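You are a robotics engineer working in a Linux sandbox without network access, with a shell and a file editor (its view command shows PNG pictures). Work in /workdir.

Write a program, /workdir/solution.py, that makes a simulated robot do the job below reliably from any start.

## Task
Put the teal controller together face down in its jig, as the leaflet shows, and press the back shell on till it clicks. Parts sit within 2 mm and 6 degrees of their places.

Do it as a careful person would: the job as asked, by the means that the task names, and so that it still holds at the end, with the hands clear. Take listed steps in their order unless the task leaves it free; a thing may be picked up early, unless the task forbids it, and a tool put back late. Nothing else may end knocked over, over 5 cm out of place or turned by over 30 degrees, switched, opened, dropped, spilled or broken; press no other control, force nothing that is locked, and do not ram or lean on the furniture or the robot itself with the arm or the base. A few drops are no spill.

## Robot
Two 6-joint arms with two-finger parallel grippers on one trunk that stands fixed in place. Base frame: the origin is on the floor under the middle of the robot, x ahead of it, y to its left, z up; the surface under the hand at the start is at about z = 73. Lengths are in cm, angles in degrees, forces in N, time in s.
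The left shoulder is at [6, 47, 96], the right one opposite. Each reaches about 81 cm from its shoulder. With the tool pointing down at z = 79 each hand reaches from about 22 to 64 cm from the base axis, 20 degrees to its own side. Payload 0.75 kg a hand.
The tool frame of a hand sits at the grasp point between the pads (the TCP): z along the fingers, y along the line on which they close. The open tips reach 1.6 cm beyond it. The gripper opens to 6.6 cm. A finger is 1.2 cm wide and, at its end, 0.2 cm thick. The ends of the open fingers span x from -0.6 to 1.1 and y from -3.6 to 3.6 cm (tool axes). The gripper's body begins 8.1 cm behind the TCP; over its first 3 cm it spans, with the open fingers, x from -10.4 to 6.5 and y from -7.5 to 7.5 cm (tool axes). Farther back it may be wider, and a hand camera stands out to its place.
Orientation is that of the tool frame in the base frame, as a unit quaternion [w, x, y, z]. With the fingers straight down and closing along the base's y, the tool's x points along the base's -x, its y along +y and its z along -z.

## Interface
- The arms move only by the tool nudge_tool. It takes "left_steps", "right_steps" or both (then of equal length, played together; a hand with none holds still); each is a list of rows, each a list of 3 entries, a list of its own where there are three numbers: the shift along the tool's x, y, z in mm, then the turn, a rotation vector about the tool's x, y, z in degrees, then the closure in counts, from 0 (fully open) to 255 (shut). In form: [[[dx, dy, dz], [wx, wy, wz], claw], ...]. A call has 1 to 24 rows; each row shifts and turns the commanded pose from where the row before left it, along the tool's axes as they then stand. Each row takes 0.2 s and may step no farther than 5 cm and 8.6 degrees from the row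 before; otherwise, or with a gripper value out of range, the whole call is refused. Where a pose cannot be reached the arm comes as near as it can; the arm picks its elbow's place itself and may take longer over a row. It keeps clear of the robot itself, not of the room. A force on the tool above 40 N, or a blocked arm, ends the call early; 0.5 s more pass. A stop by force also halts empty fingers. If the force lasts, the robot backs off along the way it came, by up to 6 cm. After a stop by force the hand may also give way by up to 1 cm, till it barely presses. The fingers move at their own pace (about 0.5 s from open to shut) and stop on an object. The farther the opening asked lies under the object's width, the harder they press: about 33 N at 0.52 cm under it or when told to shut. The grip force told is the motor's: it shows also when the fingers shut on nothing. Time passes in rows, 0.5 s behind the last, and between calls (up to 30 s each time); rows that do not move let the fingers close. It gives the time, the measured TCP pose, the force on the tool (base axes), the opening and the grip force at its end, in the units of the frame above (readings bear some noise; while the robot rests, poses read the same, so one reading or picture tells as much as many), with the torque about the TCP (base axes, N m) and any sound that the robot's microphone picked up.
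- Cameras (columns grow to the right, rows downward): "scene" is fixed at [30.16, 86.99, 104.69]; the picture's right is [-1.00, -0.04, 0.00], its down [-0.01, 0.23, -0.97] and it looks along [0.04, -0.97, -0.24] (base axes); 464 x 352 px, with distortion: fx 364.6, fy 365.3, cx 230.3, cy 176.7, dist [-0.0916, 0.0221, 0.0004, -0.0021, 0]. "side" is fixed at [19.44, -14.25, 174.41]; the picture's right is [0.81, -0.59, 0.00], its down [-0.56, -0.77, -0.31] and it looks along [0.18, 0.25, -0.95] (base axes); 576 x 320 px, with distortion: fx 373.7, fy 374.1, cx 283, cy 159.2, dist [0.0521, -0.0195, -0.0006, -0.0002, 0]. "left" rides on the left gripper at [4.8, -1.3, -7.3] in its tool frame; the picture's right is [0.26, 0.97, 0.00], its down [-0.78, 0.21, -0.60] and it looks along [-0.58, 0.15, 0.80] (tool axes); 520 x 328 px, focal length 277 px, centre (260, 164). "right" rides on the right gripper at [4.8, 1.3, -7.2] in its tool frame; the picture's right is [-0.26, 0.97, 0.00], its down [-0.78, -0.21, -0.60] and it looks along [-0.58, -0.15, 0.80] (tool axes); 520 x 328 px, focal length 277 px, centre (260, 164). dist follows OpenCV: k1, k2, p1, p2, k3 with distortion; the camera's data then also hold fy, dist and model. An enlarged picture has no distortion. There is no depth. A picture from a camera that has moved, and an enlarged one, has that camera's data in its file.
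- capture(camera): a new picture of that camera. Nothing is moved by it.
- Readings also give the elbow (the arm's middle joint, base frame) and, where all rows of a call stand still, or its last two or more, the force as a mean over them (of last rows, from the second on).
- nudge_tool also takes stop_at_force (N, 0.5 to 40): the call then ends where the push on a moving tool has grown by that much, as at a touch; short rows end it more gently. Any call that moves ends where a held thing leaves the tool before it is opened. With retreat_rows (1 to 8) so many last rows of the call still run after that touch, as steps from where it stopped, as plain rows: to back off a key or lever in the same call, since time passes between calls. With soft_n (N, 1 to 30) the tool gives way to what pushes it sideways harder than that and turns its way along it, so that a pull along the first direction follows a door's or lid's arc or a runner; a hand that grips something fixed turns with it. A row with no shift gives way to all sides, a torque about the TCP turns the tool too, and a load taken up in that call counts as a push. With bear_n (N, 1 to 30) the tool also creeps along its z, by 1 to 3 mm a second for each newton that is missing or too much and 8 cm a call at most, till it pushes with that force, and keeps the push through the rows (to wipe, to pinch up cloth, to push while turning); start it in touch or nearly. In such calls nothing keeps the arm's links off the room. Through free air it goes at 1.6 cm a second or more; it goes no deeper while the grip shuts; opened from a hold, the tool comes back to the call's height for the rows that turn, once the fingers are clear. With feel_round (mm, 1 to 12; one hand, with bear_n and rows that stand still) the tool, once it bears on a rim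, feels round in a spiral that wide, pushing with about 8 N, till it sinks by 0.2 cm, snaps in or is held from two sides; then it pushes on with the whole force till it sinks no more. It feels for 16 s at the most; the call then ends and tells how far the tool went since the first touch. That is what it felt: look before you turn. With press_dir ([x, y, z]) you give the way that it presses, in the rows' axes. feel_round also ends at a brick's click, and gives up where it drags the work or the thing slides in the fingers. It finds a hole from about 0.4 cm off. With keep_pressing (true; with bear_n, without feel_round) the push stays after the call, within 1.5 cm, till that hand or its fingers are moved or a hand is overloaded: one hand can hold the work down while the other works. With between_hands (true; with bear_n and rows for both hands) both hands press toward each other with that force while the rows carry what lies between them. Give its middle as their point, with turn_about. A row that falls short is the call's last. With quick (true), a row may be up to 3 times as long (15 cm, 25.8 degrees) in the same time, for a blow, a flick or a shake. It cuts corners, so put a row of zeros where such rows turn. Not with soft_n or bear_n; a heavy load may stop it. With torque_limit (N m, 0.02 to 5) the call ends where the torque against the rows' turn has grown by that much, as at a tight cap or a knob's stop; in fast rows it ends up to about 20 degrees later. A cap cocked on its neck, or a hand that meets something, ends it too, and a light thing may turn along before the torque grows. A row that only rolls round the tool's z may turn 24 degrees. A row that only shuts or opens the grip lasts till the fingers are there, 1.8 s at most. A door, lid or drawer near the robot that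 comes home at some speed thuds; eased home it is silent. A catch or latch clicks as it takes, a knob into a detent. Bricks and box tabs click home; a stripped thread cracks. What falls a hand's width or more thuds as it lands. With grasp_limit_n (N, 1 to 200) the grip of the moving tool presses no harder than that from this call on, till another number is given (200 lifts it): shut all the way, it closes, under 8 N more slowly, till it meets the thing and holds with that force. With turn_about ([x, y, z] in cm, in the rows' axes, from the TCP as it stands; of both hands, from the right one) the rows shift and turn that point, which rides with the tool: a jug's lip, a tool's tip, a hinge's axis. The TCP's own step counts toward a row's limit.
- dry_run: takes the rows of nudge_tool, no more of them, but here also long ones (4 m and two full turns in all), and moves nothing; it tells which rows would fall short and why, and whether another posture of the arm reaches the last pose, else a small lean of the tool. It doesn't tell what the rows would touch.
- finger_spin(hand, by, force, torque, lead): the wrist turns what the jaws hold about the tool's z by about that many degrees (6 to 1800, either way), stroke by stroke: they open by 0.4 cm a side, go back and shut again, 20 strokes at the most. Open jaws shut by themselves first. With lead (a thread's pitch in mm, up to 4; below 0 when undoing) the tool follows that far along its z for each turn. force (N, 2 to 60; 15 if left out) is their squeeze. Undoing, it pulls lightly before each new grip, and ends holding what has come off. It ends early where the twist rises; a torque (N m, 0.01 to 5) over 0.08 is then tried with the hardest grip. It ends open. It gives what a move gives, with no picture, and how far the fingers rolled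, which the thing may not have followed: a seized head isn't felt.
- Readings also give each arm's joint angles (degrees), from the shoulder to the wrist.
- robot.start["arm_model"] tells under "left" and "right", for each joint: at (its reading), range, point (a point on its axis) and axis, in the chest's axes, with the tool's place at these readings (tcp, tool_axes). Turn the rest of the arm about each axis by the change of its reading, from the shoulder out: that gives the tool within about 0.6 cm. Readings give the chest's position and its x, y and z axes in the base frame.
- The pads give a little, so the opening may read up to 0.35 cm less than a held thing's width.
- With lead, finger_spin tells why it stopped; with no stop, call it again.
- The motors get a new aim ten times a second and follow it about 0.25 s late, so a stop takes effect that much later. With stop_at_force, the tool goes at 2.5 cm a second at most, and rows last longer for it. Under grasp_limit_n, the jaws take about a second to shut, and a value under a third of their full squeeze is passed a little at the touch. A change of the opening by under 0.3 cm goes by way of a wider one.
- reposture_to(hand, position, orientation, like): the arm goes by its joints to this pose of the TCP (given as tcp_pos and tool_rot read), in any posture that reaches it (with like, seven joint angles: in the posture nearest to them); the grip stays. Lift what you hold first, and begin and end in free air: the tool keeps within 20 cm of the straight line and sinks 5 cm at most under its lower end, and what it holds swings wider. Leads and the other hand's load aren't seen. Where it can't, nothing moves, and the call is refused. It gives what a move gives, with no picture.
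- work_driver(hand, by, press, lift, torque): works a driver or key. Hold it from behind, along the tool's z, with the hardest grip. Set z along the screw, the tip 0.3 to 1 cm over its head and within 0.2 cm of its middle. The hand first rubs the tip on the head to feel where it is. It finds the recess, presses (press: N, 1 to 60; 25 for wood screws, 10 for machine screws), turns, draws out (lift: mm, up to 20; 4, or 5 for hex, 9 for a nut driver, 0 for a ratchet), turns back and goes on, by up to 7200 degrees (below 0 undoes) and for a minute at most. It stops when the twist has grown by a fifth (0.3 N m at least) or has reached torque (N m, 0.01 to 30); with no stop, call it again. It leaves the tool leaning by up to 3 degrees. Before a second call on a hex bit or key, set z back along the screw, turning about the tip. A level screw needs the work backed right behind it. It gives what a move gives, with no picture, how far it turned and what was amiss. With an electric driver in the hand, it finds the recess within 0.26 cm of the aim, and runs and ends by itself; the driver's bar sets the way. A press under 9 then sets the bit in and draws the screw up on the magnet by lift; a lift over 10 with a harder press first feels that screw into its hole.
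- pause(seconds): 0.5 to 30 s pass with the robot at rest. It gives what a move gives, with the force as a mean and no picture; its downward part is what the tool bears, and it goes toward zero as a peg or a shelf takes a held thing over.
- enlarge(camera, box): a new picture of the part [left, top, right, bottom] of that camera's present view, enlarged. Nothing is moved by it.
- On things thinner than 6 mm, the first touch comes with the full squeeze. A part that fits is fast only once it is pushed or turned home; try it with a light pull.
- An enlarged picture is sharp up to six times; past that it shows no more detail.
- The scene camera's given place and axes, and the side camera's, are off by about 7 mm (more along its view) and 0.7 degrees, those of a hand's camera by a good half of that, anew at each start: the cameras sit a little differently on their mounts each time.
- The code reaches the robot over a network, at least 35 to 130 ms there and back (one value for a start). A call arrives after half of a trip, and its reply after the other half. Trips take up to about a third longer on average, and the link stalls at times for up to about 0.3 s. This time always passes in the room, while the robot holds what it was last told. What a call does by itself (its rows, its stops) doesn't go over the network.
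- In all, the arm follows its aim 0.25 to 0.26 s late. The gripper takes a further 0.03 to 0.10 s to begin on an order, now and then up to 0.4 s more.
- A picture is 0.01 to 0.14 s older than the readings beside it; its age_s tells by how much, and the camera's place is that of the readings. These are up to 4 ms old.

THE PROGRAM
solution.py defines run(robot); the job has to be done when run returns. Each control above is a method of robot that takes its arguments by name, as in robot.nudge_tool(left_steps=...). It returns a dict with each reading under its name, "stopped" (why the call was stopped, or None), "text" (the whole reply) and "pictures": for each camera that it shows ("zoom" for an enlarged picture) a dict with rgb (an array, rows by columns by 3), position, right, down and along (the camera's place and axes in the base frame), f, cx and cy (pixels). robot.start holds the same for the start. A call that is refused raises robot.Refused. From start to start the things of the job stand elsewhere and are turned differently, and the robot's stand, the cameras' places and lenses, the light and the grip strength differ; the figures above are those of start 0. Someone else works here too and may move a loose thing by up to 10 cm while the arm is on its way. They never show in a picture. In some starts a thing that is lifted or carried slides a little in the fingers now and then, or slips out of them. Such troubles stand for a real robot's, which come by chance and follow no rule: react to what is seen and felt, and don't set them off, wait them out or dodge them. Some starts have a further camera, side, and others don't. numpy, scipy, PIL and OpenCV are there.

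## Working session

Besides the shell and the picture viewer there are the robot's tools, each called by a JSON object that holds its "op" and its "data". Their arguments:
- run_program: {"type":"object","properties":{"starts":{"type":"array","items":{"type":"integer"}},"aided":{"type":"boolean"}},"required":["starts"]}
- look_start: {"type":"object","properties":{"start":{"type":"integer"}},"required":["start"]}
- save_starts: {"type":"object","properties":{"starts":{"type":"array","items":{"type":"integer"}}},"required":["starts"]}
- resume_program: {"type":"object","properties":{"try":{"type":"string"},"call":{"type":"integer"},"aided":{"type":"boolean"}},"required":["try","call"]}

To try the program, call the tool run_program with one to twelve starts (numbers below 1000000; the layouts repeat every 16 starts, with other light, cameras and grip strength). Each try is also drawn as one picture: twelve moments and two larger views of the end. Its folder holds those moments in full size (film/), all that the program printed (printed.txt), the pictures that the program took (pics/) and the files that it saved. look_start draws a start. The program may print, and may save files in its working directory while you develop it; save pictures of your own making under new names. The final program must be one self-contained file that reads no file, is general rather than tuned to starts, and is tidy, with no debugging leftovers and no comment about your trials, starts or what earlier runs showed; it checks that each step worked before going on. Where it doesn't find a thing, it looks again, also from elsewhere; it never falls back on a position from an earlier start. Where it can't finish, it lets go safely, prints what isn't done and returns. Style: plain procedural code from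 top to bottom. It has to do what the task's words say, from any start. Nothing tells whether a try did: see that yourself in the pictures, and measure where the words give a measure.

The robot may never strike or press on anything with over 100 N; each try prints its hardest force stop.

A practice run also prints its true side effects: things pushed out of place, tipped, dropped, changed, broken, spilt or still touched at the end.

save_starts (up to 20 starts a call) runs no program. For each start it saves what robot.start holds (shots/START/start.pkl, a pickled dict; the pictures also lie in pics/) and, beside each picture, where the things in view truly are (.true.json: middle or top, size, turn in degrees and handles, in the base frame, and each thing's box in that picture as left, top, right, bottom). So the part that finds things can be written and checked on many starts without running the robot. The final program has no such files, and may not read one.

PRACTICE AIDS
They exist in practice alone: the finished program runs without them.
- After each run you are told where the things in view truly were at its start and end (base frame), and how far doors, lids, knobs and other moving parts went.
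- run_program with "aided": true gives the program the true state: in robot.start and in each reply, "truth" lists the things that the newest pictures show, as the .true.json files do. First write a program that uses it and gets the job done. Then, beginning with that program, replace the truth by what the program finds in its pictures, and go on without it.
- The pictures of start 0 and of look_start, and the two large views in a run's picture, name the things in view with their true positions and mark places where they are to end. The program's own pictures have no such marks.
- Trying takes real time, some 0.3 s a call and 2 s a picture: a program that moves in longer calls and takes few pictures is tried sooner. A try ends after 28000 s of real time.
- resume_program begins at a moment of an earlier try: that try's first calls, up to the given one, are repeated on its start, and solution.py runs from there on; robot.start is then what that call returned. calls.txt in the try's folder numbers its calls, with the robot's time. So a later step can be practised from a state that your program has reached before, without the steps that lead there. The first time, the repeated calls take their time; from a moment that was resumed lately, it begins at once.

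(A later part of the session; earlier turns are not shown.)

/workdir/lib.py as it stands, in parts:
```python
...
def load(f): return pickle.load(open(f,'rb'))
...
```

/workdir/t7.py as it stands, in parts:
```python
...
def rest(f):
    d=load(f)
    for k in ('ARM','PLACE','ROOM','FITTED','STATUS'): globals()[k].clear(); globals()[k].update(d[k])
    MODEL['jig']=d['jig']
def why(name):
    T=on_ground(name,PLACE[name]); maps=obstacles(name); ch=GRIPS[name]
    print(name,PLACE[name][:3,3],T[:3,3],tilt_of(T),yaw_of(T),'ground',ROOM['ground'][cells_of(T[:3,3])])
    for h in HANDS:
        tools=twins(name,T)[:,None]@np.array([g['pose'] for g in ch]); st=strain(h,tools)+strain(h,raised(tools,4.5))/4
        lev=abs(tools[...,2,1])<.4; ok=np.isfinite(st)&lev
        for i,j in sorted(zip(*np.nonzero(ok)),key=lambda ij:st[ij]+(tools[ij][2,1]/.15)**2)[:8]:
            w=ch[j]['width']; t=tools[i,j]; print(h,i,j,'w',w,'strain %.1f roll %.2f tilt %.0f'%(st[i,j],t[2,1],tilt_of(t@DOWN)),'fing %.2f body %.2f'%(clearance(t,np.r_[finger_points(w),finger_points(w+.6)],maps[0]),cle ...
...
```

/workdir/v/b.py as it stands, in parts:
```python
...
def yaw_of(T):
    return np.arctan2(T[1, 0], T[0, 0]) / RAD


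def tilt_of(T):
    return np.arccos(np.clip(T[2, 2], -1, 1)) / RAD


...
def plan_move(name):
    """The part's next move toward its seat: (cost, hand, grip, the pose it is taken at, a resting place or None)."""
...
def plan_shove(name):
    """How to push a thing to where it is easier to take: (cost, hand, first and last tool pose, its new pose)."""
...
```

```bash
cd /workdir; cat src/g_run.py; cat t7.py; cat hk2.py; cat harness.py
```

```text
# ---------------------------------------------------------------- the job

def recover(robot):
    """Gets the hands into free air after a mishap."""
    for hand, arm in ARM.items():
        if arm["troubled"]:
            arm["troubled"] = False
            ease(robot, hand)
            lift(robot, hand, 2.5)


def fetch(robot, name):
    """Takes a loose part a step toward its seat."""
    awkward = least_cost(name, raised(goal_of(name), SEAT[name][4]), fitting(name), obstacles(name)) > 10
    handier = handier_place() if (awkward or name == "front") and ROOM["slides"] < 6 else None
    if handier is not None and slide_jig(robot, handier):
        return
    cost, hand, grip, start, stop = plan_move(name)
    log("PLAN", name, "%.1f" % cost, hand, grip and "lean %.0f" % (np.arcsin(grip["pose"][2, 0]) / RAD), grip and grip["width"], stop if stop is None else stop[:2, 3])
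    if np.isinf(cost):
        if not shove(robot, name, cost):        # it may lie otherwise than it seemed to
            STATUS[name] = "laid" if distance_to_seat(name) < .3 else "lost"
        return
    taking = least_cost(name, start, GRIPS[name], obstacles(name))
    if taking > 16 and distance_to_seat(name) > 3 and shove(robot, name, taking - 5):
        return
    grip["cost"] += .5      # so that another try, if one is needed, goes a little otherwise
    if pick(robot, hand, name, grip, start) and stop is not None:
        put_down(robot, hand)


def busy_hand():
    return next((hand for hand in HANDS if ARM[hand]["load"]), None)


def bring_out(robot, name):
    """Moves a part to a free place now if the filled jig would hem it in."""
    for _ in range(4):
        with suppress(Mishap):
            recover(robot)
            if busy_hand():
                put_down(robot, busy_hand())
            elif STATUS[name] == "loose" and hemmed_in(name):
                cost, hand, grip, start, _ = plan_stop(name, on_ground(name, PLACE[name]), obstacles(name), GRIPS[name])
                log("PLAN", name, "OUT %.1f" % cost, hand)
                if np.isfinite(cost) and pick(robot, hand, name, grip, start):
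                    put_down(robot, hand)
            else:
                return


def next_step(robot, name):
    """Does what the part's present state calls for. Returns False where a thing can't be found."""
    recover(robot)
    if norm((PLACE["jig"] - ROOM["left at"])[:2, 3]) > 2:       # someone else has moved it
        ROOM["home"] = PLACE["jig"]
    ROOM["left at"], hand = PLACE["jig"], busy_hand()
    if hand:
        if ARM[hand]["load"] != name or not insert(robot, hand, name):
            put_down(robot, hand)
    elif STATUS["jig"] == "lost":
        return search(robot, "jig")
    elif STATUS[name] == "lost":
        return search(robot, name)
    elif STATUS[name] == "laid":
        check_seat(robot, name)
    else:
        fetch(robot, name)
    return True


def fit_part(robot, name):
    """Gets one part into its seat. Returns whether it sits there."""
    misses = 0
    for _ in range(40):
        if STATUS[name] == "fitted" or misses == 2:
            break
        with suppress(Mishap):
            misses += not next_step(robot, name)
    return STATUS[name] == "fitted"


def press_home(robot):
    """Presses the back shell down: in the middle, and at its ends if it hasn't clicked yet. Returns whether it has."""
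    for x in (0, 4, -4):
        with suppress(Mishap):
            recover(robot)
            press(robot, apply(goal_of("back"), [x, 0, 1.7]), 20)
        if CLICKS:
            return True
    return False


def return_jig(robot):
    """Slides the jig part of the way back if the work has taken it far from where it stood."""
    for _ in range(2):
        away = twist(inv(ROOM["home"]) @ PLACE["jig"])
        log("AWAY", away)
        if norm(away[:2]) > 4.3 or abs(away[5]) > 25:
            with suppress(Mishap):
                recover(robot)
                slide_jig(robot, ROOM["home"] @ flat(*away[:2] * .6, 0, away[5] * .8))


def get_ready(robot):
    """Surveys the table, afresh if that fails. Returns whether the jig was found."""
    for _ in range(3):
        with suppress(Mishap):
            recover(robot)
            if survey(robot):
                return True
    return False


def assemble(robot):
    """Does the job. Returns whether it is done."""
    if not get_ready(robot):
        return False
    checkpoint("surveyed")
    for name in list(SEAT)[1:]:
        bring_out(robot, name)
    for name in SEAT:
        if not fit_part(robot, name):
            return False
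        checkpoint("done " + name)
    for _ in range(5):
        if press_home(robot):
            return_jig(robot)
            return True
        take_off_jig("back", "loose")
        if not fit_part(robot, "back"):
            break
    return False


def clear_hands(robot):
    """Puts down whatever is still held and takes both hands away."""
    for _ in range(3):
        with suppress(Mishap, robot.Refused):
            recover(robot)
            for hand in HANDS:
                if ARM[hand]["load"]:
                    put_down(robot, hand)
                park(robot, hand)
            return


def run(robot):
    set_up_arms(robot)
    try:
        done = assemble(robot)
    except Exception as error:
        log("CRASH", traceback.format_exc())
        print("The work was cut short:", repr(error))
        done = False
    clear_hands(robot)
    if done:
        print("The controller is put together and its back shell has clicked home.")
    else:
        missing = ", ".join(part for part in SEAT if part not in FITTED)
        print("Not done: the back shell hasn't clicked home." + (" Parts that aren't in: " + missing if missing else ""))
from lib import *
def rest(f):
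    d=load(f)
    for k in ('ARM','PLACE','ROOM','FITTED','STATUS'): globals()[k].clear(); globals()[k].update(d[k])
    MODEL['jig']=d['jig']
def why(name):
    T=on_ground(name,PLACE[name]); maps=obstacles(name); ch=GRIPS[name]
    print(name,PLACE[name][:3,3],T[:3,3],tilt_of(T),yaw_of(T),'ground',ROOM['ground'][cells_of(T[:3,3])])
    for h in HANDS:
        tools=twins(name,T)[:,None]@np.array([g['pose'] for g in ch]); st=strain(h,tools)+strain(h,raised(tools,4.5))/4
        lev=abs(tools[...,2,1])<.4; ok=np.isfinite(st)&lev
        for i,j in sorted(zip(*np.nonzero(ok)),key=lambda ij:st[ij]+(tools[ij][2,1]/.15)**2)[:8]:
            w=ch[j]['width']; t=tools[i,j]; print(h,i,j,'w',w,'strain %.1f roll %.2f tilt %.0f'%(st[i,j],t[2,1],tilt_of(t@DOWN)),'fing %.2f body %.2f'%(clearance(t,np.r_[finger_points(w),finger_points(w+.6)],maps[0]),clearance(t,BODY,maps[2])))
if __name__=='__main__':
  for cp,o,name in (('runs/030_start26/cp387.pkl','runs/030_start26/o/088.pkl','yellow'),('runs/030_start18/cp470.pkl','runs/030_start18/o/103.pkl','yellow'),('runs/030_start30/cp663.pkl','runs/030_start30/o/156.pkl','motor')):
    rest(cp); PLACE[name]=load(o)['found'][0]['pose']
    t=time.time(); p=plan_move(name); print('PLAN',p[0],p[1],p[2] and (p[2]['width'],np.arcsin(p[2]['pose'][2,0])/RAD),p[4] is not None and (p[4][:3,3],tilt_of(p[4])),time.time()-t)
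    if p[4] is not None:
        PLACE[name]=p[4]; p=plan_move(name); print('THEN',p[0],p[1],p[2] and np.arcsin(p[2]['pose'][2,0])/RAD,p[4] is not None and (p[4][:3,3],tilt_of(p[4])))
    PLACE[name]=load(o)['found'][0]['pose']; print('shove',plan_shove(name)[:2])
import glob,re,numpy as np,sys
np.set_printoptions(precision=2,suppress=True,linewidth=200,sign=' ',floatmode='fixed')
def vec(s): return [np.array(x.replace(',',' ').split(),float) for x in re.findall(r'\[([^\]]*)\]',s)]
rows=[]
for d in sorted(sum([glob.glob('runs/%s*/log.txt'%a) for a in sys.argv[1:]],[])):
    cur=None;n=0
    for l in open(d):
        w=l.split()
        if len(w)<4 or w[0]=='#': continue
        if w[2]=='PLAN': hand,lean=w[5][0],w[7] if len(w)>7 else ''
        if w[2]=='above':
            v=vec(l); far=v[1]; n+=1; cur=dict(d=d[5:17],n=n,far=far,above=v[0][:3]*np.r_[far,1],st=[],snap=None,seat=[],h=hand+lean); rows.append(cur)
        if cur is None: continue
        if w[2]=='sunk': cur['sunk']=vec(l)[0][:3]*np.r_[far,1]
        if w[2]=='stroke': cur['st'].append(vec(l)[0][:3]*np.r_[far,1])
        if w[2]=='SOUND' and 'snap' in l and cur['snap'] is None: cur['snap']=len(cur['st'])+1
        if w[2]=='SEATED' and w[3]=='back': cur['seat'].append((vec(l)[0][:2]*far,w[-1],vec(l)[1]))
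for r in rows:
    s=r['seat'][-1] if r['seat'] else ('','','')
    print('%-13s%d %s'%(r['d'],r['n'],r['h']),r['far'].astype(int),'ab',r['above'],'sunk',r['sunk'],'st1',r['st'][0],'st2',r['st'][min(1,len(r['st'])-1)],'SNAP%s'%r['snap'] if r['snap'] else 'FAIL %s tilt %s %s'%s)
# development harness: exec'd after the sources, logs to files
import pickle,time,traceback,os
LOG=open('log.txt','w',buffering=1)
STATE=dict(t=0,n=0,truth={},calls=0,views=[])
TRUE={'controller jig':'jig','front shell':'front','main board':'board','rubber key sheet':'sheet','back shell':'back','pouch battery':'battery','vibration motor':'motor','direction key':'key',
 **{c+' pad button':c for c in RINGS}}
np.set_printoptions(precision=2,suppress=True,linewidth=200)
def log(*a): print('%6.1f c%d'%(STATE['t'],STATE['calls']),*a,file=LOG)
class Spy:
    def __init__(s,r): s.r=r; s.start=r.start; s.Refused=r.Refused; s.see(r.start)
    def see(s,d):
        STATE['t']=d.get('time_s',STATE['t'])
        for t in d.get('truth') or []: STATE['truth'][TRUE.get(t['name'],t['name'])]=t
    def __getattr__(s,k):
        f=getattr(s.r,k)
        def g(**kw):
            d=f(**kw); s.see(d); STATE['calls']+=1
            if STATE['calls']==1050: raise RuntimeError('dev cap')
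            if d.get('stopped'): log('STOPPED',d['stopped'])
            for l in d.get('text','').split('\n'):
                if 'sound' in l.lower() or 'heard' in l or 'click' in l or 'thud' in l: log('SOUND',l)
            STATE['last']=d
            return d
        return g
def draw(view,items):
    im=(255*(np.clip(view['image'],0,255)/255)**.7).astype('u1')[...,::-1].copy()
    for m,T,col in items:
        m=MODEL[m] if isinstance(m,str) else m
        P,_=edge_points(m,inv(T)[:3,3],max(4*norm(T[:3,3])/view['f'],.02))
        for u in pixels(view,apply(T,P)):
            if 0<=u[0]<im.shape[1] and 0<=u[1]<im.shape[0]: im[int(u[1]),int(u[0])]=col
    return im
def slim(v): return {**{k:x for k,x in v.items() if k not in('colours','image','free')},'image':v['image'].astype('u1')}
def true_err(name,T):
    t=STATE['truth'].get(name)
    if not t: return ''
    return 'err %s yaw %.1f tilt(true) %s'%(centre(name,T)[:2]-t['centre'][:2],wrap(yaw_of(T)-t['yaw'],MODEL[name]['period'] or 1e-9),t['tilt'])+' z %.2f'%(T[2,3]-t['foot_top_z'][0])
os.makedirs('o',exist_ok=True)
_recognise=recognise
def recognise(view,name,hypotheses,reach,covers=(),**kw):
    t=time.time(); f=_recognise(view,name,hypotheses,reach,covers,**kw); n=STATE['n']=STATE['n']+1
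    im=draw(view,[(name,inv(camera(view))@x['pose'],(0,255,255)) for x in f[:1]])
    cv2.putText(im,'%d %s %.2f'%(n,name,f[0]['quality'] if f else 0),(3,322),0,.5,(0,255,0),1); cv2.imwrite('o/%03d.jpg'%n,im)
    pickle.dump(dict(view=slim(view),name=name,hyp=hypotheses,reach=reach,covers=covers,kw=kw,cal={h:ARM[h]['cal'] for h in HANDS},bal={h:ARM[h]['balance'] for h in HANDS},fitted=dict(FITTED),held={h:(ARM[h]['load'],ARM[h].get('held')) for h in HANDS},found=f,truth=STATE['truth'].get(name)),open('o/%03d.pkl'%n,'wb'))
    if f: x=f[0]; log('see#%d'%n,name,view['hand'][0],'r%.1f q %.2f seen %.2f paint %.2f share %.2f next %.2f'%(reach,x['quality'],x['seen'],x['paint'],x['share'],f[1]['quality'] if len(f)>1 else 0),x['pose'][:3,3],'yaw %.1f tilt %.1f'%(yaw_of(x['pose']),tilt_of(x['pose'])),'' if ARM[view['hand']]['load'] else true_err(name,x['pose']),'%.1fs'%(time.time()-t))
    else: log('see#%d'%n,name,'nothing')
    return f
_find_mat=find_mat
def find_mat(views):
    t=time.time(); _find_mat(views)
    pickle.dump(dict(views=[slim(v) for v in views],cal={h:ARM[h]['cal'] for h in HANDS},sightings=SIGHTINGS,spots=SPOTS,truth=STATE['truth']),open('survey.pkl','wb'))
    log('mat',ROOM['mat'][:2,3],yaw_of(ROOM['mat']),STATE['truth'].get('project mat',{}).get('centre'),[ARM[h]['balance'] for h in HANDS],'%.1fs'%(time.time()-t))
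_survey=survey
def survey(robot):
    r=_survey(robot)
    for h in HANDS: log('cal',h,ARM[h]['cal'])
    for n,T in PLACE.items(): log('found',n,T[:3,3],'%.0f'%yaw_of(T),true_err(n,T))
    return r
_take=take_readings
def take_readings(reply):
    _take(reply)
    for h in HANDS:
        a=ARM[h]
        if 'aim' in a and abs(a['aim']-a['q']).max()>STATE.get('devlim',3.5) or 'short' in reply.get('text',''):
            log('DEVIATE',h,'aim',a.get('aim'),'q',a['q'],[l for l in reply['text'].split('\n') if 'short' in l])
_follow=follow
def follow(robot,hand,path,*a,**k):
    if STATE.get('paths'): log('path',hand,ARM[hand]['q'],'\n',np.array(path).round(0))
    return _follow(robot,hand,path,*a,**k)

def checkpoint(label):
    log('CHECKPOINT',label)
    pickle.dump(dict(ARM=ARM,STATUS=STATUS,PLACE=PLACE,ROOM=ROOM,FITTED=FITTED,jig=MODEL['jig'],calls=STATE['calls'],label=label),open('cp%d.pkl'%STATE['calls'],'wb'))
def restore(robot,f):
    d=pickle.load(open(f,'rb'))
    for k in ('ARM','PLACE','ROOM','FITTED'): globals()[k].clear(); globals()[k].update(d[k])
    STATUS.update(d.get('STATUS') or {n:'fitted' if n in FITTED and n!='jig' else 'loose' for n in MODEL})
    for a in ARM.values(): a.setdefault('troubled',False)
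    MODEL['jig']=d['jig']; STATE['calls']=d['calls']
_run=run
def run(robot):
    robot=Spy(robot)
    try: (experiment if 'experiment' in globals() else _run)(robot)
    except Exception: log('CRASH',traceback.format_exc()); print('CRASH')
    log('END')

TRACE=[]
def trace(show,*a):
    if show is None: TRACE.append(a); return
    if show:
        for a in TRACE: print('   #',*a,file=LOG)
    TRACE.clear()
def shown(view,m,T,text):
    n=STATE['n']=STATE['n']+1; im=draw(view,[(m,T,(0,255,255))]); cv2.putText(im,'%d seat'%n,(3,322),0,.5,(0,255,0),1); cv2.imwrite('o/%03d.jpg'%n,im)
    pickle.dump(dict(view=slim(view),T=T,fitted=dict(FITTED),cal={h:ARM[h]['cal'] for h in HANDS},held={h:(ARM[h]['load'],ARM[h].get('held')) for h in HANDS}),open('o/%03d.pkl'%n,'wb'))
    log('see#%d'%n,text)

def carry_on(robot):
    globals()['survey']=lambda robot: True
    if len(FITTED)>1: globals()['bring_out']=lambda *a: None
    _run_rest(robot)
def _run_rest(robot):
    undone=assemble(robot); clear_hands(robot); log('RESULT',undone)
```

```bash
cd /workdir; cat src/a_motion.py; python3 hk2.py 045 046 050
```

```text
import itertools
import re
from contextlib import suppress

import cv2
import numpy as np

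inv, norm = np.linalg.inv, np.linalg.norm
HANDS = ("left", "right")
RAD = np.pi / 180


# ---------------------------------------------------------------- geometry

def turn(v):
    """Rotation matrix of a rotation vector in degrees."""
    return cv2.Rodrigues(np.array(v, float) * RAD)[0]


def turn_of(R):
    """Rotation vector, in degrees, of a rotation matrix."""
    s = np.array([R[2, 1] - R[1, 2], R[0, 2] - R[2, 0], R[1, 0] - R[0, 1]]) / 2
    c = (np.trace(R) - 1) / 2
    if c < -0.99:
        return cv2.Rodrigues(np.ascontiguousarray(R))[0].ravel() / RAD
    return s * np.arctan2(norm(s), c) / (norm(s) + 1e-15) / RAD


def pose(p=(0, 0, 0), v=(0, 0, 0)):
    T = np.eye(4)
    T[:3, :3], T[:3, 3] = turn(v), p
    return T


def flat(x, y, z, yaw=0):
    return pose((x, y, z), (0, 0, yaw))


def twist(T):
    return np.r_[T[:3, 3], turn_of(T[:3, :3])]


def apply(T, P):
    return np.asarray(P, float) @ T[:3, :3].T + T[:3, 3]


def raised(T, dz):
    return pose((0, 0, dz)) @ T


def yaw_of(T):
    return np.arctan2(T[1, 0], T[0, 0]) / RAD


def tilt_of(T):
    return np.arccos(np.clip(T[2, 2], -1, 1)) / RAD


def wrap(a, period=360):
    return (a + period / 2) % period - period / 2


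def skew(v):
    return np.array([[0, -v[2], v[1]], [v[2], 0, -v[0]], [-v[1], v[0], 0]])


def adjoint(T):
    """Carries a small motion (cm, degrees) from the frame T to its parent frame."""
    R = T[:3, :3]
    return np.block([[R, skew(T[:3, 3]) @ R * RAD], [np.zeros((3, 3)), R]])


# ---------------------------------------------------------------- the arms

SHOULDER = {"left": np.array([6, 47, 96.]), "right": np.array([6, -47, 96.])}
SIGN = {"left": np.array([-1, 1, 1, -1, 1, -1.]), "right": np.ones(6)}
LOW = np.array([-120, -80, 27, -120, 12, -170.])
HIGH = np.array([120, 67, 172, 120, 122, 170.])
UPPER_ARM, FOREARM, HAND = np.array([5.955, 0, 30]), 30.0, 19.975
TOOL_AXES = np.array([[0, 0, 1.], [0, 1, 0], [-1, 0, 0]])
FULL_OPEN = 6.6
SAG = np.array([0, -.55, .2, 0, -.2, 0])           # how far each joint's command must lead to bear the arm's weight
DRAG = np.array([.09, .82, .22, .1, .1, .06])      # how far a sliding joint trails its command
STIFFNESS = np.array([200, 200, 200, 26, 26, 26])   # N m per radian

ARM = {}        # each arm's calibration, readings, last command and load
PLACE = {}      # pose of each loose thing, as last seen
STATUS = {}     # of each part: "loose", "lost", "laid" (let go at its seat) or "fitted"
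CLICKS = []     # times at which a catch was heard to take, since one last popped open


class Mishap(Exception):
    """A move didn't go as planned: it was out of reach, the hand was stopped, or its load slipped out."""


def chain(hand, q):
    """Tool pose at joint angles q, with each joint's axis and a point on it."""
    a = SIGN[hand] * q
    R0 = turn([0, 0, a[0]])
    R1 = R0 @ turn([0, a[1], 0])
    R2 = R1 @ turn([0, a[2] - 90, 0])
    R3 = R2 @ turn([a[3], 0, 0])
    R4 = R3 @ turn([0, a[4], 0])
    R5 = R4 @ turn([a[5], 0, 0])
    elbow = SHOULDER[hand] + R1 @ UPPER_ARM
    wrist = elbow + R2[:, 0] * FOREARM
    T = np.eye(4)
    T[:3, :3], T[:3, 3] = R5 @ TOOL_AXES, wrist + R5[:, 0] * HAND
    axes = np.array([R0[:, 2], R1[:, 1], R2[:, 1], R3[:, 0], R4[:, 1], R5[:, 0]]) * SIGN[hand][:, None]
    return T, axes, np.array([SHOULDER[hand]] * 2 + [elbow] + [wrist] * 3)


def jacobian(hand, q, point):
    """Motion (cm, degrees) of a point of the hand per degree of each joint."""
    _, axes, on = chain(hand, q)
    return np.vstack([np.cross(axes, point - on).T * RAD, axes.T])


def base_error(hand, cal):
    return pose(SHOULDER[hand] + cal[6:9], cal[9:12]) @ pose(-SHOULDER[hand])


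def tool_at(hand, q=None):
    """Calibrated tool pose at the readings q (the present ones if left out)."""
    arm = ARM[hand]
    return base_error(hand, arm["cal"]) @ chain(hand, (arm["q"] if q is None else q) + arm["cal"][:6])[0]


def joints_for(hand, T):
    """Readings at which the tool has the pose(s) T; NaN where they are out of reach."""
    cal = ARM[hand]["cal"]
    T = inv(base_error(hand, cal)) @ T
    w = T[..., :3, 3] - HAND * T[..., :3, 2] - SHOULDER[hand]
    d, upper = norm(w, axis=-1), norm(UPPER_ARM)
    swing, rise = np.arctan2(w[..., 1], w[..., 0]), np.arcsin(w[..., 2] / d)
    with np.errstate(invalid="ignore"):
        up = np.arccos((upper ** 2 + d ** 2 - FOREARM ** 2) / (2 * upper * d))
        dip = np.arccos((FOREARM ** 2 + d ** 2 - upper ** 2) / (2 * FOREARM * d)) - rise
    q2 = np.pi / 2 - rise - up - np.arctan2(UPPER_ARM[0], UPPER_ARM[2])
    cs, ss, cd, sd = np.cos(swing), np.sin(swing), np.cos(dip), np.sin(dip)
    fore = np.stack([np.stack(r, -1) for r in ((cd * cs, cd * ss, -sd), (-ss, cs, 0 * cs), (sd * cs, sd * ss, cd))], -2)
    M = fore @ T[..., :3, :3] @ TOOL_AXES.T
    q = np.stack([swing, q2, np.pi / 2 - q2 + dip, np.arctan2(M[..., 1, 0], -M[..., 2, 0]),
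                  np.arccos(np.clip(M[..., 0, 0], -1, 1)), np.arctan2(M[..., 0, 1], M[..., 0, 2])], -1)
    return SIGN[hand] * q / RAD - cal[:6]


def read_pose(reply, hand):
    w, *v = reply[hand + "_tool_rot"]
    return pose(reply[hand + "_tcp_pos"], np.array(v) / norm(v) * 2 * np.arctan2(norm(v), w) / RAD)


def take_readings(reply):
    """Blends the rounded joint, elbow and tool readings into finer joint angles."""
    for hand in HANDS:
        q = np.delete(np.array(reply[hand + "_joint angles"], float), 2)
        T, _, on = chain(hand, q)
        read = read_pose(reply, hand)
        J, elbow = jacobian(hand, q, T[:3, 3]), jacobian(hand, q, on[2])[:3] * [1, 1, 0, 0, 0, 0]
        A = np.vstack([np.eye(6) / .03, J[:3] / .008, J[3:] / .04, elbow / .03])
        b = np.r_[np.zeros(6), (read[:3, 3] - T[:3, 3]) / .008, turn_of(read[:3, :3] @ T[:3, :3].T) / .04,
                  (reply[hand + "_elbow"] - on[2]) / .03]
        ARM[hand].update(q=q + np.linalg.lstsq(A, b, rcond=None)[0], opening=reply[hand + "_opening"],
                         force=np.array(reply[hand + "_ft_force"]), fresh=True)


def set_up_arms(robot):
    for hand in HANDS:
        ARM[hand] = dict(cal=np.zeros(18), claw=0, sent=read_pose(robot.start, hand), sag=SAG, shifts=[],
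                         focal=robot.start["pictures"][hand]["f"], balance=np.ones(3, np.float32), load=None, troubled=False)
    take_readings(robot.start)
    for arm in ARM.values():
        arm["aim"] = arm["q"].copy()


def claw_for(opening):
    return int(np.clip(round(255 * (1 - opening / FULL_OPEN)), 0, 255))


def send(robot, hand, aims, pace=3.0, claw=None, give=4, **options):
    """Commands a path of joint aims at pace (cm a row); the joints may miss them by give (degrees)."""
    arm = ARM[hand]
    if np.isnan(aims).any():
        raise Mishap
    arm["claw"] = arm["claw"] if claw is None else claw
    aims = spaced(hand, np.clip(aims, LOW - 4, HIGH + 4), pace)
    for first in range(0, len(aims), 24):
        rows = []
        for aim in aims[first:first + 24]:
            T = chain(hand, aim)[0]
            step = twist(inv(arm["sent"]) @ T)
            rows.append([(step[:3] * 10).tolist(), step[3:].tolist(), int(arm["claw"])])
            arm["sent"], arm["aim"] = T, aim
        reply = robot.nudge_tool(**{hand + "_steps": rows}, **options)
        take_readings(reply)
        for sound in re.findall("snap|click|pop", reply["text"].partition("heard:")[2]):
            CLICKS[:] = [] if sound == "pop" else CLICKS + [reply["time_s"]]
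        astray = "out of reach" in reply["text"] or abs(arm["aim"] - arm["q"] - arm["sag"]).max() > give
        if reply["stopped"] or astray:
            arm["aim"] = arm["q"] + arm["sag"] * (not reply["stopped"])
            arm["sent"] = chain(hand, arm["aim"])[0]
        slipped = arm["load"] and (arm["opening"] < arm["width"] - .7 or "left the tool" in reply["text"])
        if slipped:
            log("SLIPPED", arm["load"], arm["opening"], tool_at(hand)[:3, 3])
            note_release(hand, "lost")
            arm["claw"] = claw_for(arm["opening"] + 1.2)      # it may still hang between the fingers
        if reply["stopped"] or astray or slipped:
            arm["troubled"] = True
            raise Mishap


def note_release(hand, status):
    """Notes where the hand's load has left it."""
    arm = ARM[hand]
    PLACE[arm["load"]], STATUS[arm["load"]], arm["load"] = tool_at(hand) @ arm["held"], status, None


def spaced(hand, aims, pace):
    """Fills a path of joint aims up so that no row is longer than pace (cm)."""
    out, last = [], ARM[hand]["aim"]
    for aim in aims:
        span = aim - last
        step = abs(jacobian(hand, last + span / 2, chain(hand, last + span / 2)[0][:3, 3]) @ span)
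        count = int(max(norm(step[:3]) / pace, norm(step[3:]) / 7, abs(span).max() / 7)) + 1
        out += [last + span * k / count for k in range(1, count + 1)]
        last = aim
    return out


def learn_sag(hand, way, gain):
    """Corrects how far the joints sag. way: how each last slid, 0 for those that stayed within their friction."""
    arm = ARM[hand]
    lag = arm["aim"] - arm["q"] - arm["sag"]
    arm["sag"] = arm["sag"] + gain * np.clip(lag - np.where(way, way * DRAG, np.clip(lag, -DRAG, DRAG)), -.8, .8)


def resync(hand):
    """In free air, more lag than a joint can have shows that its command isn't where it was thought to be."""
    arm = ARM[hand]
    aim = arm["q"] + np.clip(arm["aim"] - arm["q"], SAG - DRAG - 1, SAG + DRAG + 1)
    log("RESYNC", aim - arm["aim"]) if abs(aim - arm["aim"]).max() > .3 else None
    arm.update(aim=aim, sent=chain(hand, aim)[0], sag=np.clip(arm["sag"], SAG - 1, SAG + 1))


def slide(robot, hand, change, pace=3.0, free=True):
    """Moves the joints by change; those with no change are left stuck in their friction.

    free: the hand touches nothing, so the move tells how far the joints sag.
    """
    arm = ARM[hand]
    before = arm["q"].copy()
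    taut = before + arm["sag"] + np.sign(change) * DRAG
    send(robot, hand, [taut, taut + change] if abs(change).max() > 1.2 else [taut + change], pace)
    if free:
        learn_sag(hand, np.sign(arm["q"] - before) * (abs(arm["q"] - before) > .1), .35)


def ease(robot, hand):
    """Stops pushing, without moving."""
    send(robot, hand, [ARM[hand]["q"] + ARM[hand]["sag"]])


def hand_jacobian(hand, point):
    """Motion of a point given in the tool's frame, per degree of each joint."""
    q = ARM[hand]["q"] + ARM[hand]["cal"][:6]
    return jacobian(hand, q, apply(chain(hand, q)[0], point))


def bearing(hand, point, force):
    """How far the joints' aims must lead for a point of the tool to push with this force (N, base axes)."""
    lead = hand_jacobian(hand, point)[:3].T @ force / (100 * RAD ** 2 * STIFFNESS)
    return lead + np.tanh(lead / .1) * DRAG


def settle(robot, hand, target, within, point, along=None):
    """Brings a point of the tool to where it lies in the pose target. The joints land with some scatter,
    so it tries again and again, and takes a little less care each time.

    within: the tolerances along the fingers' width, along their closing line and in height (cm), and in turn (degrees).
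    along: sideways errors are reckoned from the line through the target in this direction.
    """
    W = np.eye(6)
    W[:2, :2] = turn([0, 0, 90 - np.arctan2(target[1, 1], target[0, 1]) / RAD])[:2, :2]
    if along is not None:
        W[:2, 2] = -W[:2, :2] @ along[:2] / along[2]
    W /= np.array(within)[[0, 1, 2, 3, 3, 3], None]
    creeping, sag = along is None, ARM[hand]["sag"]
    for attempt in range(20):
        T = tool_at(hand)
        miss = W @ np.r_[apply(target, point) - apply(T, point), turn_of(target[:3, :3] @ T[:3, :3].T)]
        if max(norm(miss[:2]), abs(miss[2]), norm(miss[3:])) < 1 + (attempt / 12) ** 2 and not creeping:
            log("settled", attempt, miss)
            trace(attempt > 10)
            return True
        J, options = W @ hand_jacobian(hand, point), []
        for used in itertools.product((1,), (0, 1), (0, 1), (1,), (1,), (1,)):
            A = J * used
            change = np.linalg.solve(A.T @ A + np.eye(6) * .02, A.T @ miss)
            options.append((((miss - A @ change) ** 2).sum() + .4 * used[1] + .1 * used[2] + .02 * change @ change, change))
        change = min(options, key=lambda option: option[0])[1]
        creeping = along is None and change[1] != 0
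        trace(None, "miss", miss, "q", ARM[hand]["q"], "change", change, "sag", ARM[hand]["sag"])
        slide(robot, hand, change)
        if abs(ARM[hand]["sag"] - sag).max() > 1.5:     # no joint sags that much more: the hand has met something
            log("BLOCKED", ARM[hand]["sag"] - sag, miss)
            trace(True)
            ARM[hand].update(sag=sag, troubled=True)
            raise Mishap
    log("unsettled")
    trace(True)
    return False
045_start81/ 1 l-15 [ 1  1] ab [ 0.29  0.48  0.67] sunk [ 0.24  0.45  0.30] st1 [-0.14 -0.20 -0.01] st2 [-0.14 -0.20 -0.01] SNAP1
045_start82/ 1 r20 [-1  1] ab [ 0.36  0.42  0.53] sunk [ 0.39  0.44  0.32] st1 [ 0.14 -0.12  0.23] st2 [ 0.05 -0.22  0.21] FAIL [ 0.54 -0.01] tilt 0 [ 75.80  77.50]
045_start82/ 2 r20 [-1  1] ab [ 0.39  0.36  0.54] sunk [ 0.36  0.32  0.24] st1 [ 0.02 -0.09  0.13] st2 [-0.09 -0.21  0.09] FAIL [ 0.43 -0.01] tilt 0 [ 75.80  77.50]
045_start82/ 3 r25 [-1  1] ab [ 0.40  0.42  0.60] sunk [ 0.42  0.31  0.26] st1 [ 0.08 -0.21  0.10] st2 [-0.01 -0.30  0.06] FAIL [ 0.40 -0.09] tilt 0 [ 75.80  77.50]
045_start82/ 4 r15 [-1  1] ab [ 0.32  0.47  0.52] sunk [ 0.19  0.29 -0.05] st1 [-0.08 -0.02 -0.09] st2 [-0.32 -0.33 -0.12] SNAP4
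045_start83/ 1 r20 [-1  1] ab [ 0.34  0.48  0.69] sunk [ 0.34  0.35  0.35] st1 [-0.26 -0.14  0.06] st2 [-0.36 -0.20  0.04] SNAP6
045_start86/ 1 l30 [-1 -1] ab [ 0.32  0.28  0.52] sunk [ 0.27  0.29  0.18] st1 [-0.18 -0.25 -0.06] st2 [-0.20 -0.26 -0.08] SNAP3
045_start88/ 1 r20 [-1  1] ab [ 0.38  0.25  0.57] sunk [ 0.35  0.28  0.41] st1 [-0.03 -0.25  0.20] st2 [-0.33 -0.26  0.20] FAIL [-0.27 -0.23] tilt 3 [ 75.80  77.80]
045_start88/ 2 r25 [-1  1] ab [ 0.44  0.36  0.54] sunk [ 0.38  0.31  0.34] st1 [-0.15  0.08  0.32] st2 [-0.66 -0.01  0.32] FAIL [-0.41  0.01] tilt 0 [ 75.80  77.50]
045_start88/ 3 r30 [-1  1] ab [ 0.39  0.40  0.59] sunk [ 0.42  0.29  0.25] st1 [-0.05 -0.20  0.18] st2 [-0.15 -0.28  0.11] SNAP2
045_start91/ 1 r20 [-1  1] ab [ 0.28  0.40  0.62] sunk [ 0.19  0.28  0.09] st1 [ 0.07 -0.10 -0.10] st2 [ 0.07 -0.10 -0.10] SNAP1
045_start92/ 1 r25 [-1  1] ab [ 0.35  0.42  0.57] sunk [ 0.35  0.35  0.21] st1 [-0.23 -0.23 -0.04] st2 [-0.60 -0.25 -0.09] FAIL [-0.34 -0.07] tilt 0 [ 75.80  77.50]
045_start92/ 2 l15 [-1 -1] ab [ 0.36  0.34  0.54] sunk [ 0.30  0.24  0.07] st1 [-0.09 -0.19 -0.01] st2 [-0.14 -0.29 -0.01] SNAP4
045_start93/ 1 r15 [-1  1] ab [ 0.36  0.37  0.58] sunk [ 0.41  0.45  0.32] st1 [ 0.24  0.13  0.18] st2 [-0.06 -0.30  0.15] FAIL [ 0.54 -0.02] tilt 0 [ 75.80  77.50]
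045_start93/ 2 r20 [-1  1] ab [ 0.29  0.44  0.56] sunk [ 0.30  0.38  0.25] st1 [-0.03  0.09  0.18] st2 [-0.29 -0.08  0.13] SNAP3
045_start94/ 1 r30 [-1  1] ab [ 0.26  0.62  0.73] sunk [ 0.27  0.65  0.71] st1 [ 0.11  0.38  0.76] st2 [-0.02  0.33  0.75] FAIL [-0.27 -0.32] tilt 7 [ 75.40  78.20]
045_start94/ 2 r35 [-1  1] ab [ 0.39  0.43  0.82] sunk [ 0.44  0.47  0.76] st1 [ 0.02  0.23  0.71] st2 [-0.35  0.26  0.66] SNAP4
045_start95/ 1 r40 [-1  1] ab [ 0.62  0.32  0.83] sunk [ 0.66  0.34  0.83] st1 [ 0.40  0.15  0.82] st2 [ 0.35  0.16  0.78] FAIL [-0.26  0.51] tilt 7 [ 75.40  78.20]
045_start95/ 2 l45 [-1 -1] ab [ 0.36  0.41  0.72] sunk [ 0.23  0.27  0.22] st1 [-0.13 -0.20  0.06] st2 [-0.15 -0.22  0.06] FAIL [ 0.71  0.08] tilt 3 [ 75.80  77.80]
045_start95/ 3 l40 [-1 -1] ab [ 0.34  0.40  0.64] sunk [ 0.25  0.29  0.15] st1 [-0.06 -0.19  0.14] st2 [-0.14 -0.27  0.14] SNAP4
045_start99/ 1 r25 [-1  1] ab [ 0.42  0.29  0.55] sunk [ 0.29  0.21  0.05] st1 [-0.22  0.04 -0.08] st2 [-0.39 -0.13 -0.08] SNAP4
046_start128 1 r30 [-1  1] ab [ 0.18  0.39  0.58] sunk [ 0.13  0.25  0.21] st1 [-0.25 -0.14 -0.05] st2 [-0.25 -0.14 -0.05] SNAP1
046_start130 1 r20 [-1  1] ab [ 0.28  0.37  0.68] sunk [ 0.19  0.14 -0.00] st1 [-0.21 -0.19 -0.26] st2 [-0.21 -0.19 -0.26] SNAP1
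046_start131 1 r20 [-1  1] ab [ 0.23  0.40  0.68] sunk [ 0.16  0.29  0.30] st1 [-0.17 -0.14  0.09] st2 [-0.34 -0.19  0.08] SNAP6
046_start132 1 r15 [-1  1] ab [ 0.23  0.44  0.58] sunk [ 0.14  0.31  0.12] st1 [-0.25 -0.19 -0.12] st2 [-0.33 -0.22 -0.09] SNAP4
046_start133 1 r15 [-1  1] ab [ 0.28  0.44  0.75] sunk [ 0.15  0.31  0.31] st1 [-0.15  0.01  0.07] st2 [-0.15  0.01  0.07] SNAP1
046_start135 1 r15 [-1  1] ab [ 0.28  0.42  0.75] sunk [ 0.19  0.21  0.12] st1 [ 0.04 -0.01  0.01] st2 [-0.12 -0.17 -0.00] SNAP4
046_start137 1 r15 [-1  1] ab [ 0.23  0.25  0.60] sunk [ 0.21  0.25  0.33] st1 [-0.18  0.10  0.22] st2 [-0.27 -0.03  0.22] SNAP3
046_start138 1 r15 [-1  1] ab [ 0.23  0.38  0.72] sunk [ 0.29  0.37  0.44] st1 [-0.00  0.13  0.28] st2 [-0.15 -0.02  0.28] SNAP3
046_start142 1 r25 [-1  1] ab [ 0.28  0.25  0.66] sunk [ 0.23  0.15  0.24] st1 [-0.24 -0.17  0.11] st2 [-0.33 -0.23  0.12] SNAP6
046_start67/ 1 r20 [-1  1] ab [ 0.30  0.36  0.66] sunk [ 0.24  0.22  0.10] st1 [-0.03  0.03  0.08] st2 [-0.24 -0.22  0.04] SNAP4
050_start135 1 r15 [-1  1] ab [ 0.25  0.26  0.57] sunk [ 0.29  0.25  0.31] st1 [ 0.04  0.05  0.22] st2 [-0.05 -0.03  0.25] SNAP3
050_start145 1 l-15 [ 1  1] ab [ 0.28  0.44  0.79] sunk [ 0.22  0.24  0.18] st1 [ 0.00 -0.09 -0.09] st2 [ 0.00 -0.09 -0.09] SNAP1
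050_start146 1 r20 [-1  1] ab [ 0.31  0.29  0.56] sunk [ 0.14  0.14  0.08] st1 [-0.14 -0.04 -0.10] st2 [-0.45 -0.42 -0.12] SNAP4
050_start147 1 r25 [-1  1] ab [ 0.27  0.41  0.69] sunk [ 0.15  0.24  0.35] st1 [-0.13 -0.04  0.10] st2 [-0.13 -0.04  0.10] SNAP1
050_start150 1 l25 [-1 -1] ab [ 0.29  0.44  0.70] sunk [ 0.20  0.33  0.12] st1 [-0.07  0.06  0.00] st2 [-0.29 -0.15  0.01] SNAP5
050_start152 1 r25 [-1  1] ab [ 0.22  0.35  0.52] sunk [ 0.12  0.21  0.08] st1 [-0.22 -0.14 -0.03] st2 [-0.22 -0.14 -0.03] SNAP1
050_start154 1 r15 [-1  1] ab [ 0.28  0.33  0.62] sunk [ 0.19  0.17  0.14] st1 [ 0.01 -0.11 -0.04] st2 [-0.14 -0.28 -0.08] FAIL [ 0.49 -0.01] tilt 0 [ 75.80  77.50]
050_start154 2 r20 [-1  1] ab [ 0.31  0.15  0.46] sunk [ 0.32  0.13  0.34] st1 [ 0.14 -0.06  0.33] st2 [-0.04 -0.20  0.34] FAIL [ 0.22  0.13] tilt 7 [ 75.30  78.10]
050_start154 3 r10 [-1  1] ab [ 0.30  0.29  0.76] sunk [ 0.24  0.10  0.17] st1 [ 0.01 -0.10  0.02] st2 [-0.14 -0.21  0.02] FAIL [ 0.54  0.09] tilt 0 [ 75.80  77.50]
050_start154 4 r25 [-1  1] ab [ 0.42  0.19  0.71] sunk [ 0.30  0.19  0.34] st1 [ 0.21  0.04  0.32] st2 [ 0.16  0.01  0.32] FAIL [ 0.25  0.29] tilt 6 [ 75.40  78.00]
050_start154 5 r20 [-1  1] ab [ 0.26  0.39  0.65] sunk [ 0.24  0.46  0.47] st1 [ 0.03  0.18  0.35] st2 [-0.12  0.02  0.37] FAIL [ 0.12 -0.03] tilt 1 [ 76.00  77.80]
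050_start154 6 r15 [-1  1] ab [ 0.24  0.36  0.67] sunk [ 0.19  0.32  0.20] st1 [-0.11 -0.35 -0.07] st2 [-0.18 -0.43 -0.08] SNAP3
050_start156 1 r25 [-1  1] ab [ 0.38  0.32  0.65] sunk [ 0.34  0.28  0.14] st1 [ 0.09 -0.25  0.07] st2 [-0.13 -0.43  0.01] FAIL [ 0.40 -0.06] tilt 0 [ 75.80  77.50]
050_start156 2 l15 [-1 -1] ab [ 0.24  0.33  0.59] sunk [ 0.19  0.24  0.13] st1 [-0.17 -0.20  0.04] st2 [-0.21 -0.22  0.04] SNAP5
050_start157 1 r15 [-1  1] ab [ 0.26  0.27  0.55] sunk [ 0.26  0.33  0.19] st1 [-0.15  0.03  0.11] st2 [-0.27 -0.09  0.10] SNAP4
050_start158 1 r30 [-1  1] ab [ 0.31  0.32  0.71] sunk [ 0.27  0.27  0.45] st1 [-0.62 -0.11 -0.02] st2 [-0.64 -0.13 -0.05] FAIL [-0.27 -0.09] tilt 1 [ 75.80  77.80]
050_start158 2 r35 [-1  1] ab [ 0.19  0.32  0.68] sunk [ 0.18  0.31  0.61] st1 [-0.13 -0.02  0.00] st2 [-0.29 -0.13  0.00] FAIL [-0.35  0.00] tilt 0 [ 75.80  77.50]
050_start158 3 r25 [-1  1] ab [ 0.22  0.37  0.58] sunk [ 0.23  0.34  0.25] st1 [-0.09 -0.17  0.04] st2 [-0.09 -0.17  0.04] SNAP1
050_start159 1 r25 [-1  1] ab [ 0.36  0.39  0.73] sunk [ 0.29  0.34  0.22] st1 [-0.20 -0.01 -0.03] st2 [-0.20 -0.01 -0.03] SNAP1
```

```bash
cd /workdir; cat > t50.py <<'E'
from t7 import *
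rest('runs/050_start155/cp343.pkl')
PLACE['yellow']=load('runs/050_start155/o/081.pkl')['found'][0]['pose']
for n,T in PLACE.items(): print(n,T[:3,3],yaw_of(T),tilt_of(T),STATUS[n])
print(ROOM['mat'][:3,3],yaw_of(ROOM['mat']),SHOULDER)
why('yellow')
t=time.time(); print(plan_move('yellow')[:2],time.time()-t)
t=time.time(); print(plan_shove('yellow')[:2],time.time()-t)
E
python3 t50.py; grep -n "yellow\|PLAN\|SHOVE" runs/050_start155/log.txt | cut -c1-170 | head -40; ls runs/050_start155 runs/050_start155/film
```

```text
jig [53.82 -8.11 73.51] -96.50201644813663 0.7473750291751651 loose
board [ 62.2 -26.   74.5] -94.73684210526318 0.0 loose
sheet [45.2 -4.2 74.5] -94.99999999999999 0.0 loose
back [ 44.6 -28.8  73.6] -175.7142857142857 0.0 loose
battery [ 38.  -17.2  73.6] -45.00000000000001 0.0 loose
motor [ 44.2 -35.8  73.6] 45.0 0.0 loose
yellow [63.94 -4.7  73.38] 5.902108385050061 1.703666665199214 loose
[52.8 -6.4 73.6] -91.0 {'left': array([ 6., 47., 96.]), 'right': array([  6., -47.,  96.])}
yellow [63.94 -4.7  73.38] [63.94 -4.7  73.62] 1.703666665199214 5.902108385050061 ground 73.6
right 15 19 w 1.4 strain 15.7 roll 0.00 tilt 47 fing 0.62 body -0.62
right 13 19 w 1.4 strain 16.0 roll -0.01 tilt 47 fing 0.61 body -0.66
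right 1 0 w 1.4 strain 17.4 roll 0.01 tilt 52 fing 0.57 body -1.60
right 1 34 w 1.4 strain 17.7 roll 0.01 tilt 62 fing 0.50 body -3.33
right 3 34 w 1.4 strain 18.2 roll -0.00 tilt 62 fing 0.57 body -3.34
right 3 0 w 1.4 strain 18.2 roll -0.00 tilt 52 fing 0.58 body -1.61
right 13 21 w 1.4 strain 18.2 roll -0.01 tilt 62 fing -0.50 body -4.87
right 3 1 w 1.4 strain 18.5 roll -0.00 tilt 47 fing 0.59 body -0.74
(np.float64(inf), 'left') 2.0429561138153076
(inf, None) 0.5849859714508057
27: 189.2 c74 found yellow [ 66.6 -13.2  73.6] -90 err [-0.3 -0.4] yaw 0.0 tilt(true) 0 z 0.00
38: 232.3 c92 PLAN front 7.2 left lean 15 5.8 [42.15 13.79]
52: 277.4 c116 PLAN front 3.4 right lean 40 5.8 None
78: 332.3 c156 PLAN key 2.7 right lean -25 2.9 None
106: 367.4 c186 PLAN purple 4.2 right lean 40 1.4 None
133: 411.7 c219 PLAN orange 5.3 left lean 10 1.4 [38.98  3.84]
146: 451.0 c243 PLAN orange 1.3 right lean 30 1.4 None
175: 493.9 c280 PLAN white 5.8 left lean 10 1.4 [39.98  3.83]
190: 534.2 c307 PLAN white 1.8 right lean 25 1.4 None
218: 589.9 c343 PLAN yellow 5.0 right lean 40 1.4 None
219: 593.8 c345 see#77 yellow r r1.5 q 0.38 seen 0.38 paint 0.00 share 1.00 next 0.38 [ 66.64 -13.26  74.19] yaw -94.8 tilt 1.0 err [ 2.43 -8.96] yaw 0.0 tilt(true) 0 z 0
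220: 593.8 c346 see#78 yellow r r1.5 q 0.42 seen 0.42 paint -0.01 share 1.00 next 0.39 [ 68.06 -12.74  74.08] yaw -7.5 tilt 3.7 err [ 3.83 -8.43] yaw -0.0 tilt(true) 0 z 
221: 596.8 c348 candidate yellow [63.88 -4.88 73.6 ]
222: 596.8 c349 see#79 yellow r r1.5 q 0.83 seen 0.79 paint 1.00 share 1.00 next 0.82 [63.98 -4.42 73.1 ] yaw 2.9 tilt 2.9 err [-0.23 -0.15] yaw 0.0 tilt(true) 0 z -0.50 
223: 596.8 c350 see#80 yellow r r1.5 q 0.83 seen 0.79 paint 1.00 share 1.00 next 0.83 [63.98 -4.4  73.09] yaw 9.9 tilt 3.1 err [-0.24 -0.13] yaw -0.0 tilt(true) 0 z -0.51
224: 596.8 c350 PLAN yellow inf left lean -50 1.4 None
225: 596.8 c350 SHOVE yellow inf None inf
226: 602.5 c352 candidate yellow [63.95 -4.78 73.6 ]
227: 602.5 c353 see#81 yellow r r1.5 q 0.91 seen 0.82 paint 1.00 share 1.00 next 0.91 [63.94 -4.7  73.38] yaw 5.9 tilt 1.7 err [-0.27 -0.42] yaw 0.0 tilt(true) 0 z -0.22 
228: 602.5 c353 PLAN yellow inf left lean -50 1.4 None
229: 602.5 c353 SHOVE yellow inf None inf
230: 606.6 c355 candidate yellow [63.92 -4.73 73.6 ]
231: 606.6 c356 see#82 yellow r r1.5 q 0.90 seen 0.81 paint 1.00 share 1.00 next 0.90 [63.98 -4.66 73.36] yaw 1.0 tilt 2.2 err [-0.23 -0.38] yaw -0.0 tilt(true) 0 z -0.24
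232: 606.6 c356 PLAN yellow inf left lean -50 1.4 None
233: 606.6 c356 SHOVE yellow inf None inf
234: 611.0 c358 candidate yellow [63.95 -4.85 73.6 ]
235: 611.0 c359 see#83 yellow r r1.5 q 0.90 seen 0.81 paint 1.00 share 1.00 next 0.90 [63.96 -4.68 73.36] yaw 8.7 tilt 1.9 err [-0.25 -0.4 ] yaw -0.0 tilt(true) 0 z -0.24
236: 611.0 c359 PLAN yellow inf left lean -50 1.4 None
237: 611.0 c359 SHOVE yellow inf None inf
238: 615.2 c361 candidate yellow [63.93 -4.87 73.6 ]
239: 615.2 c362 see#84 yellow r r1.5 q 0.90 seen 0.81 paint 1.00 share 1.00 next 0.89 [63.98 -4.68 73.37] yaw 3.7 tilt 2.3 err [-0.23 -0.4 ] yaw -0.0 tilt(true) 0 z -0.23
240: 615.2 c362 PLAN yellow inf left lean -50 1.4 None
241: 615.2 c362 SHOVE yellow inf None inf
242: 619.5 c364 candidate yellow [63.95 -4.87 73.6 ]
243: 619.5 c365 see#85 yellow r r1.5 q 0.90 seen 0.81 paint 1.00 share 1.00 next 0.89 [63.95 -4.68 73.33] yaw -2.4 tilt 1.8 err [-0.26 -0.39] yaw -0.0 tilt(true) 0 z -0.2
244: 619.5 c365 PLAN yellow inf left lean -50 1.4 None
245: 619.5 c365 SHOVE yellow inf None inf
246: 623.7 c367 candidate yellow [63.93 -4.86 73.6 ]
247: 623.7 c368 see#86 yellow r r1.5 q 0.91 seen 0.82 paint 1.00 share 1.00 next 0.90 [63.98 -4.66 73.34] yaw 4.4 tilt 2.1 err [-0.24 -0.38] yaw -0.0 tilt(true) 0 z -0.26
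248: 623.7 c368 PLAN yellow inf left lean -50 1.4 None
runs/050_start155:
calls.txt
cp141.pkl
cp156.pkl
cp172.pkl
cp186.pkl
cp203.pkl
cp219.pkl
cp261.pkl
cp280.pkl
cp326.pkl
cp343.pkl
cp74.pkl
film
film.png
log.txt
o
pics
printed.txt
solution.py
survey.pkl

runs/050_start155/film:
00_0s.png
01_30s.png
02_68s.png
03_97s.png
04_122s.png
05_160s.png
06_229s.png
07_285s.png
08_357s.png
09_444s.png
10_578s.png
11_688s.png
```

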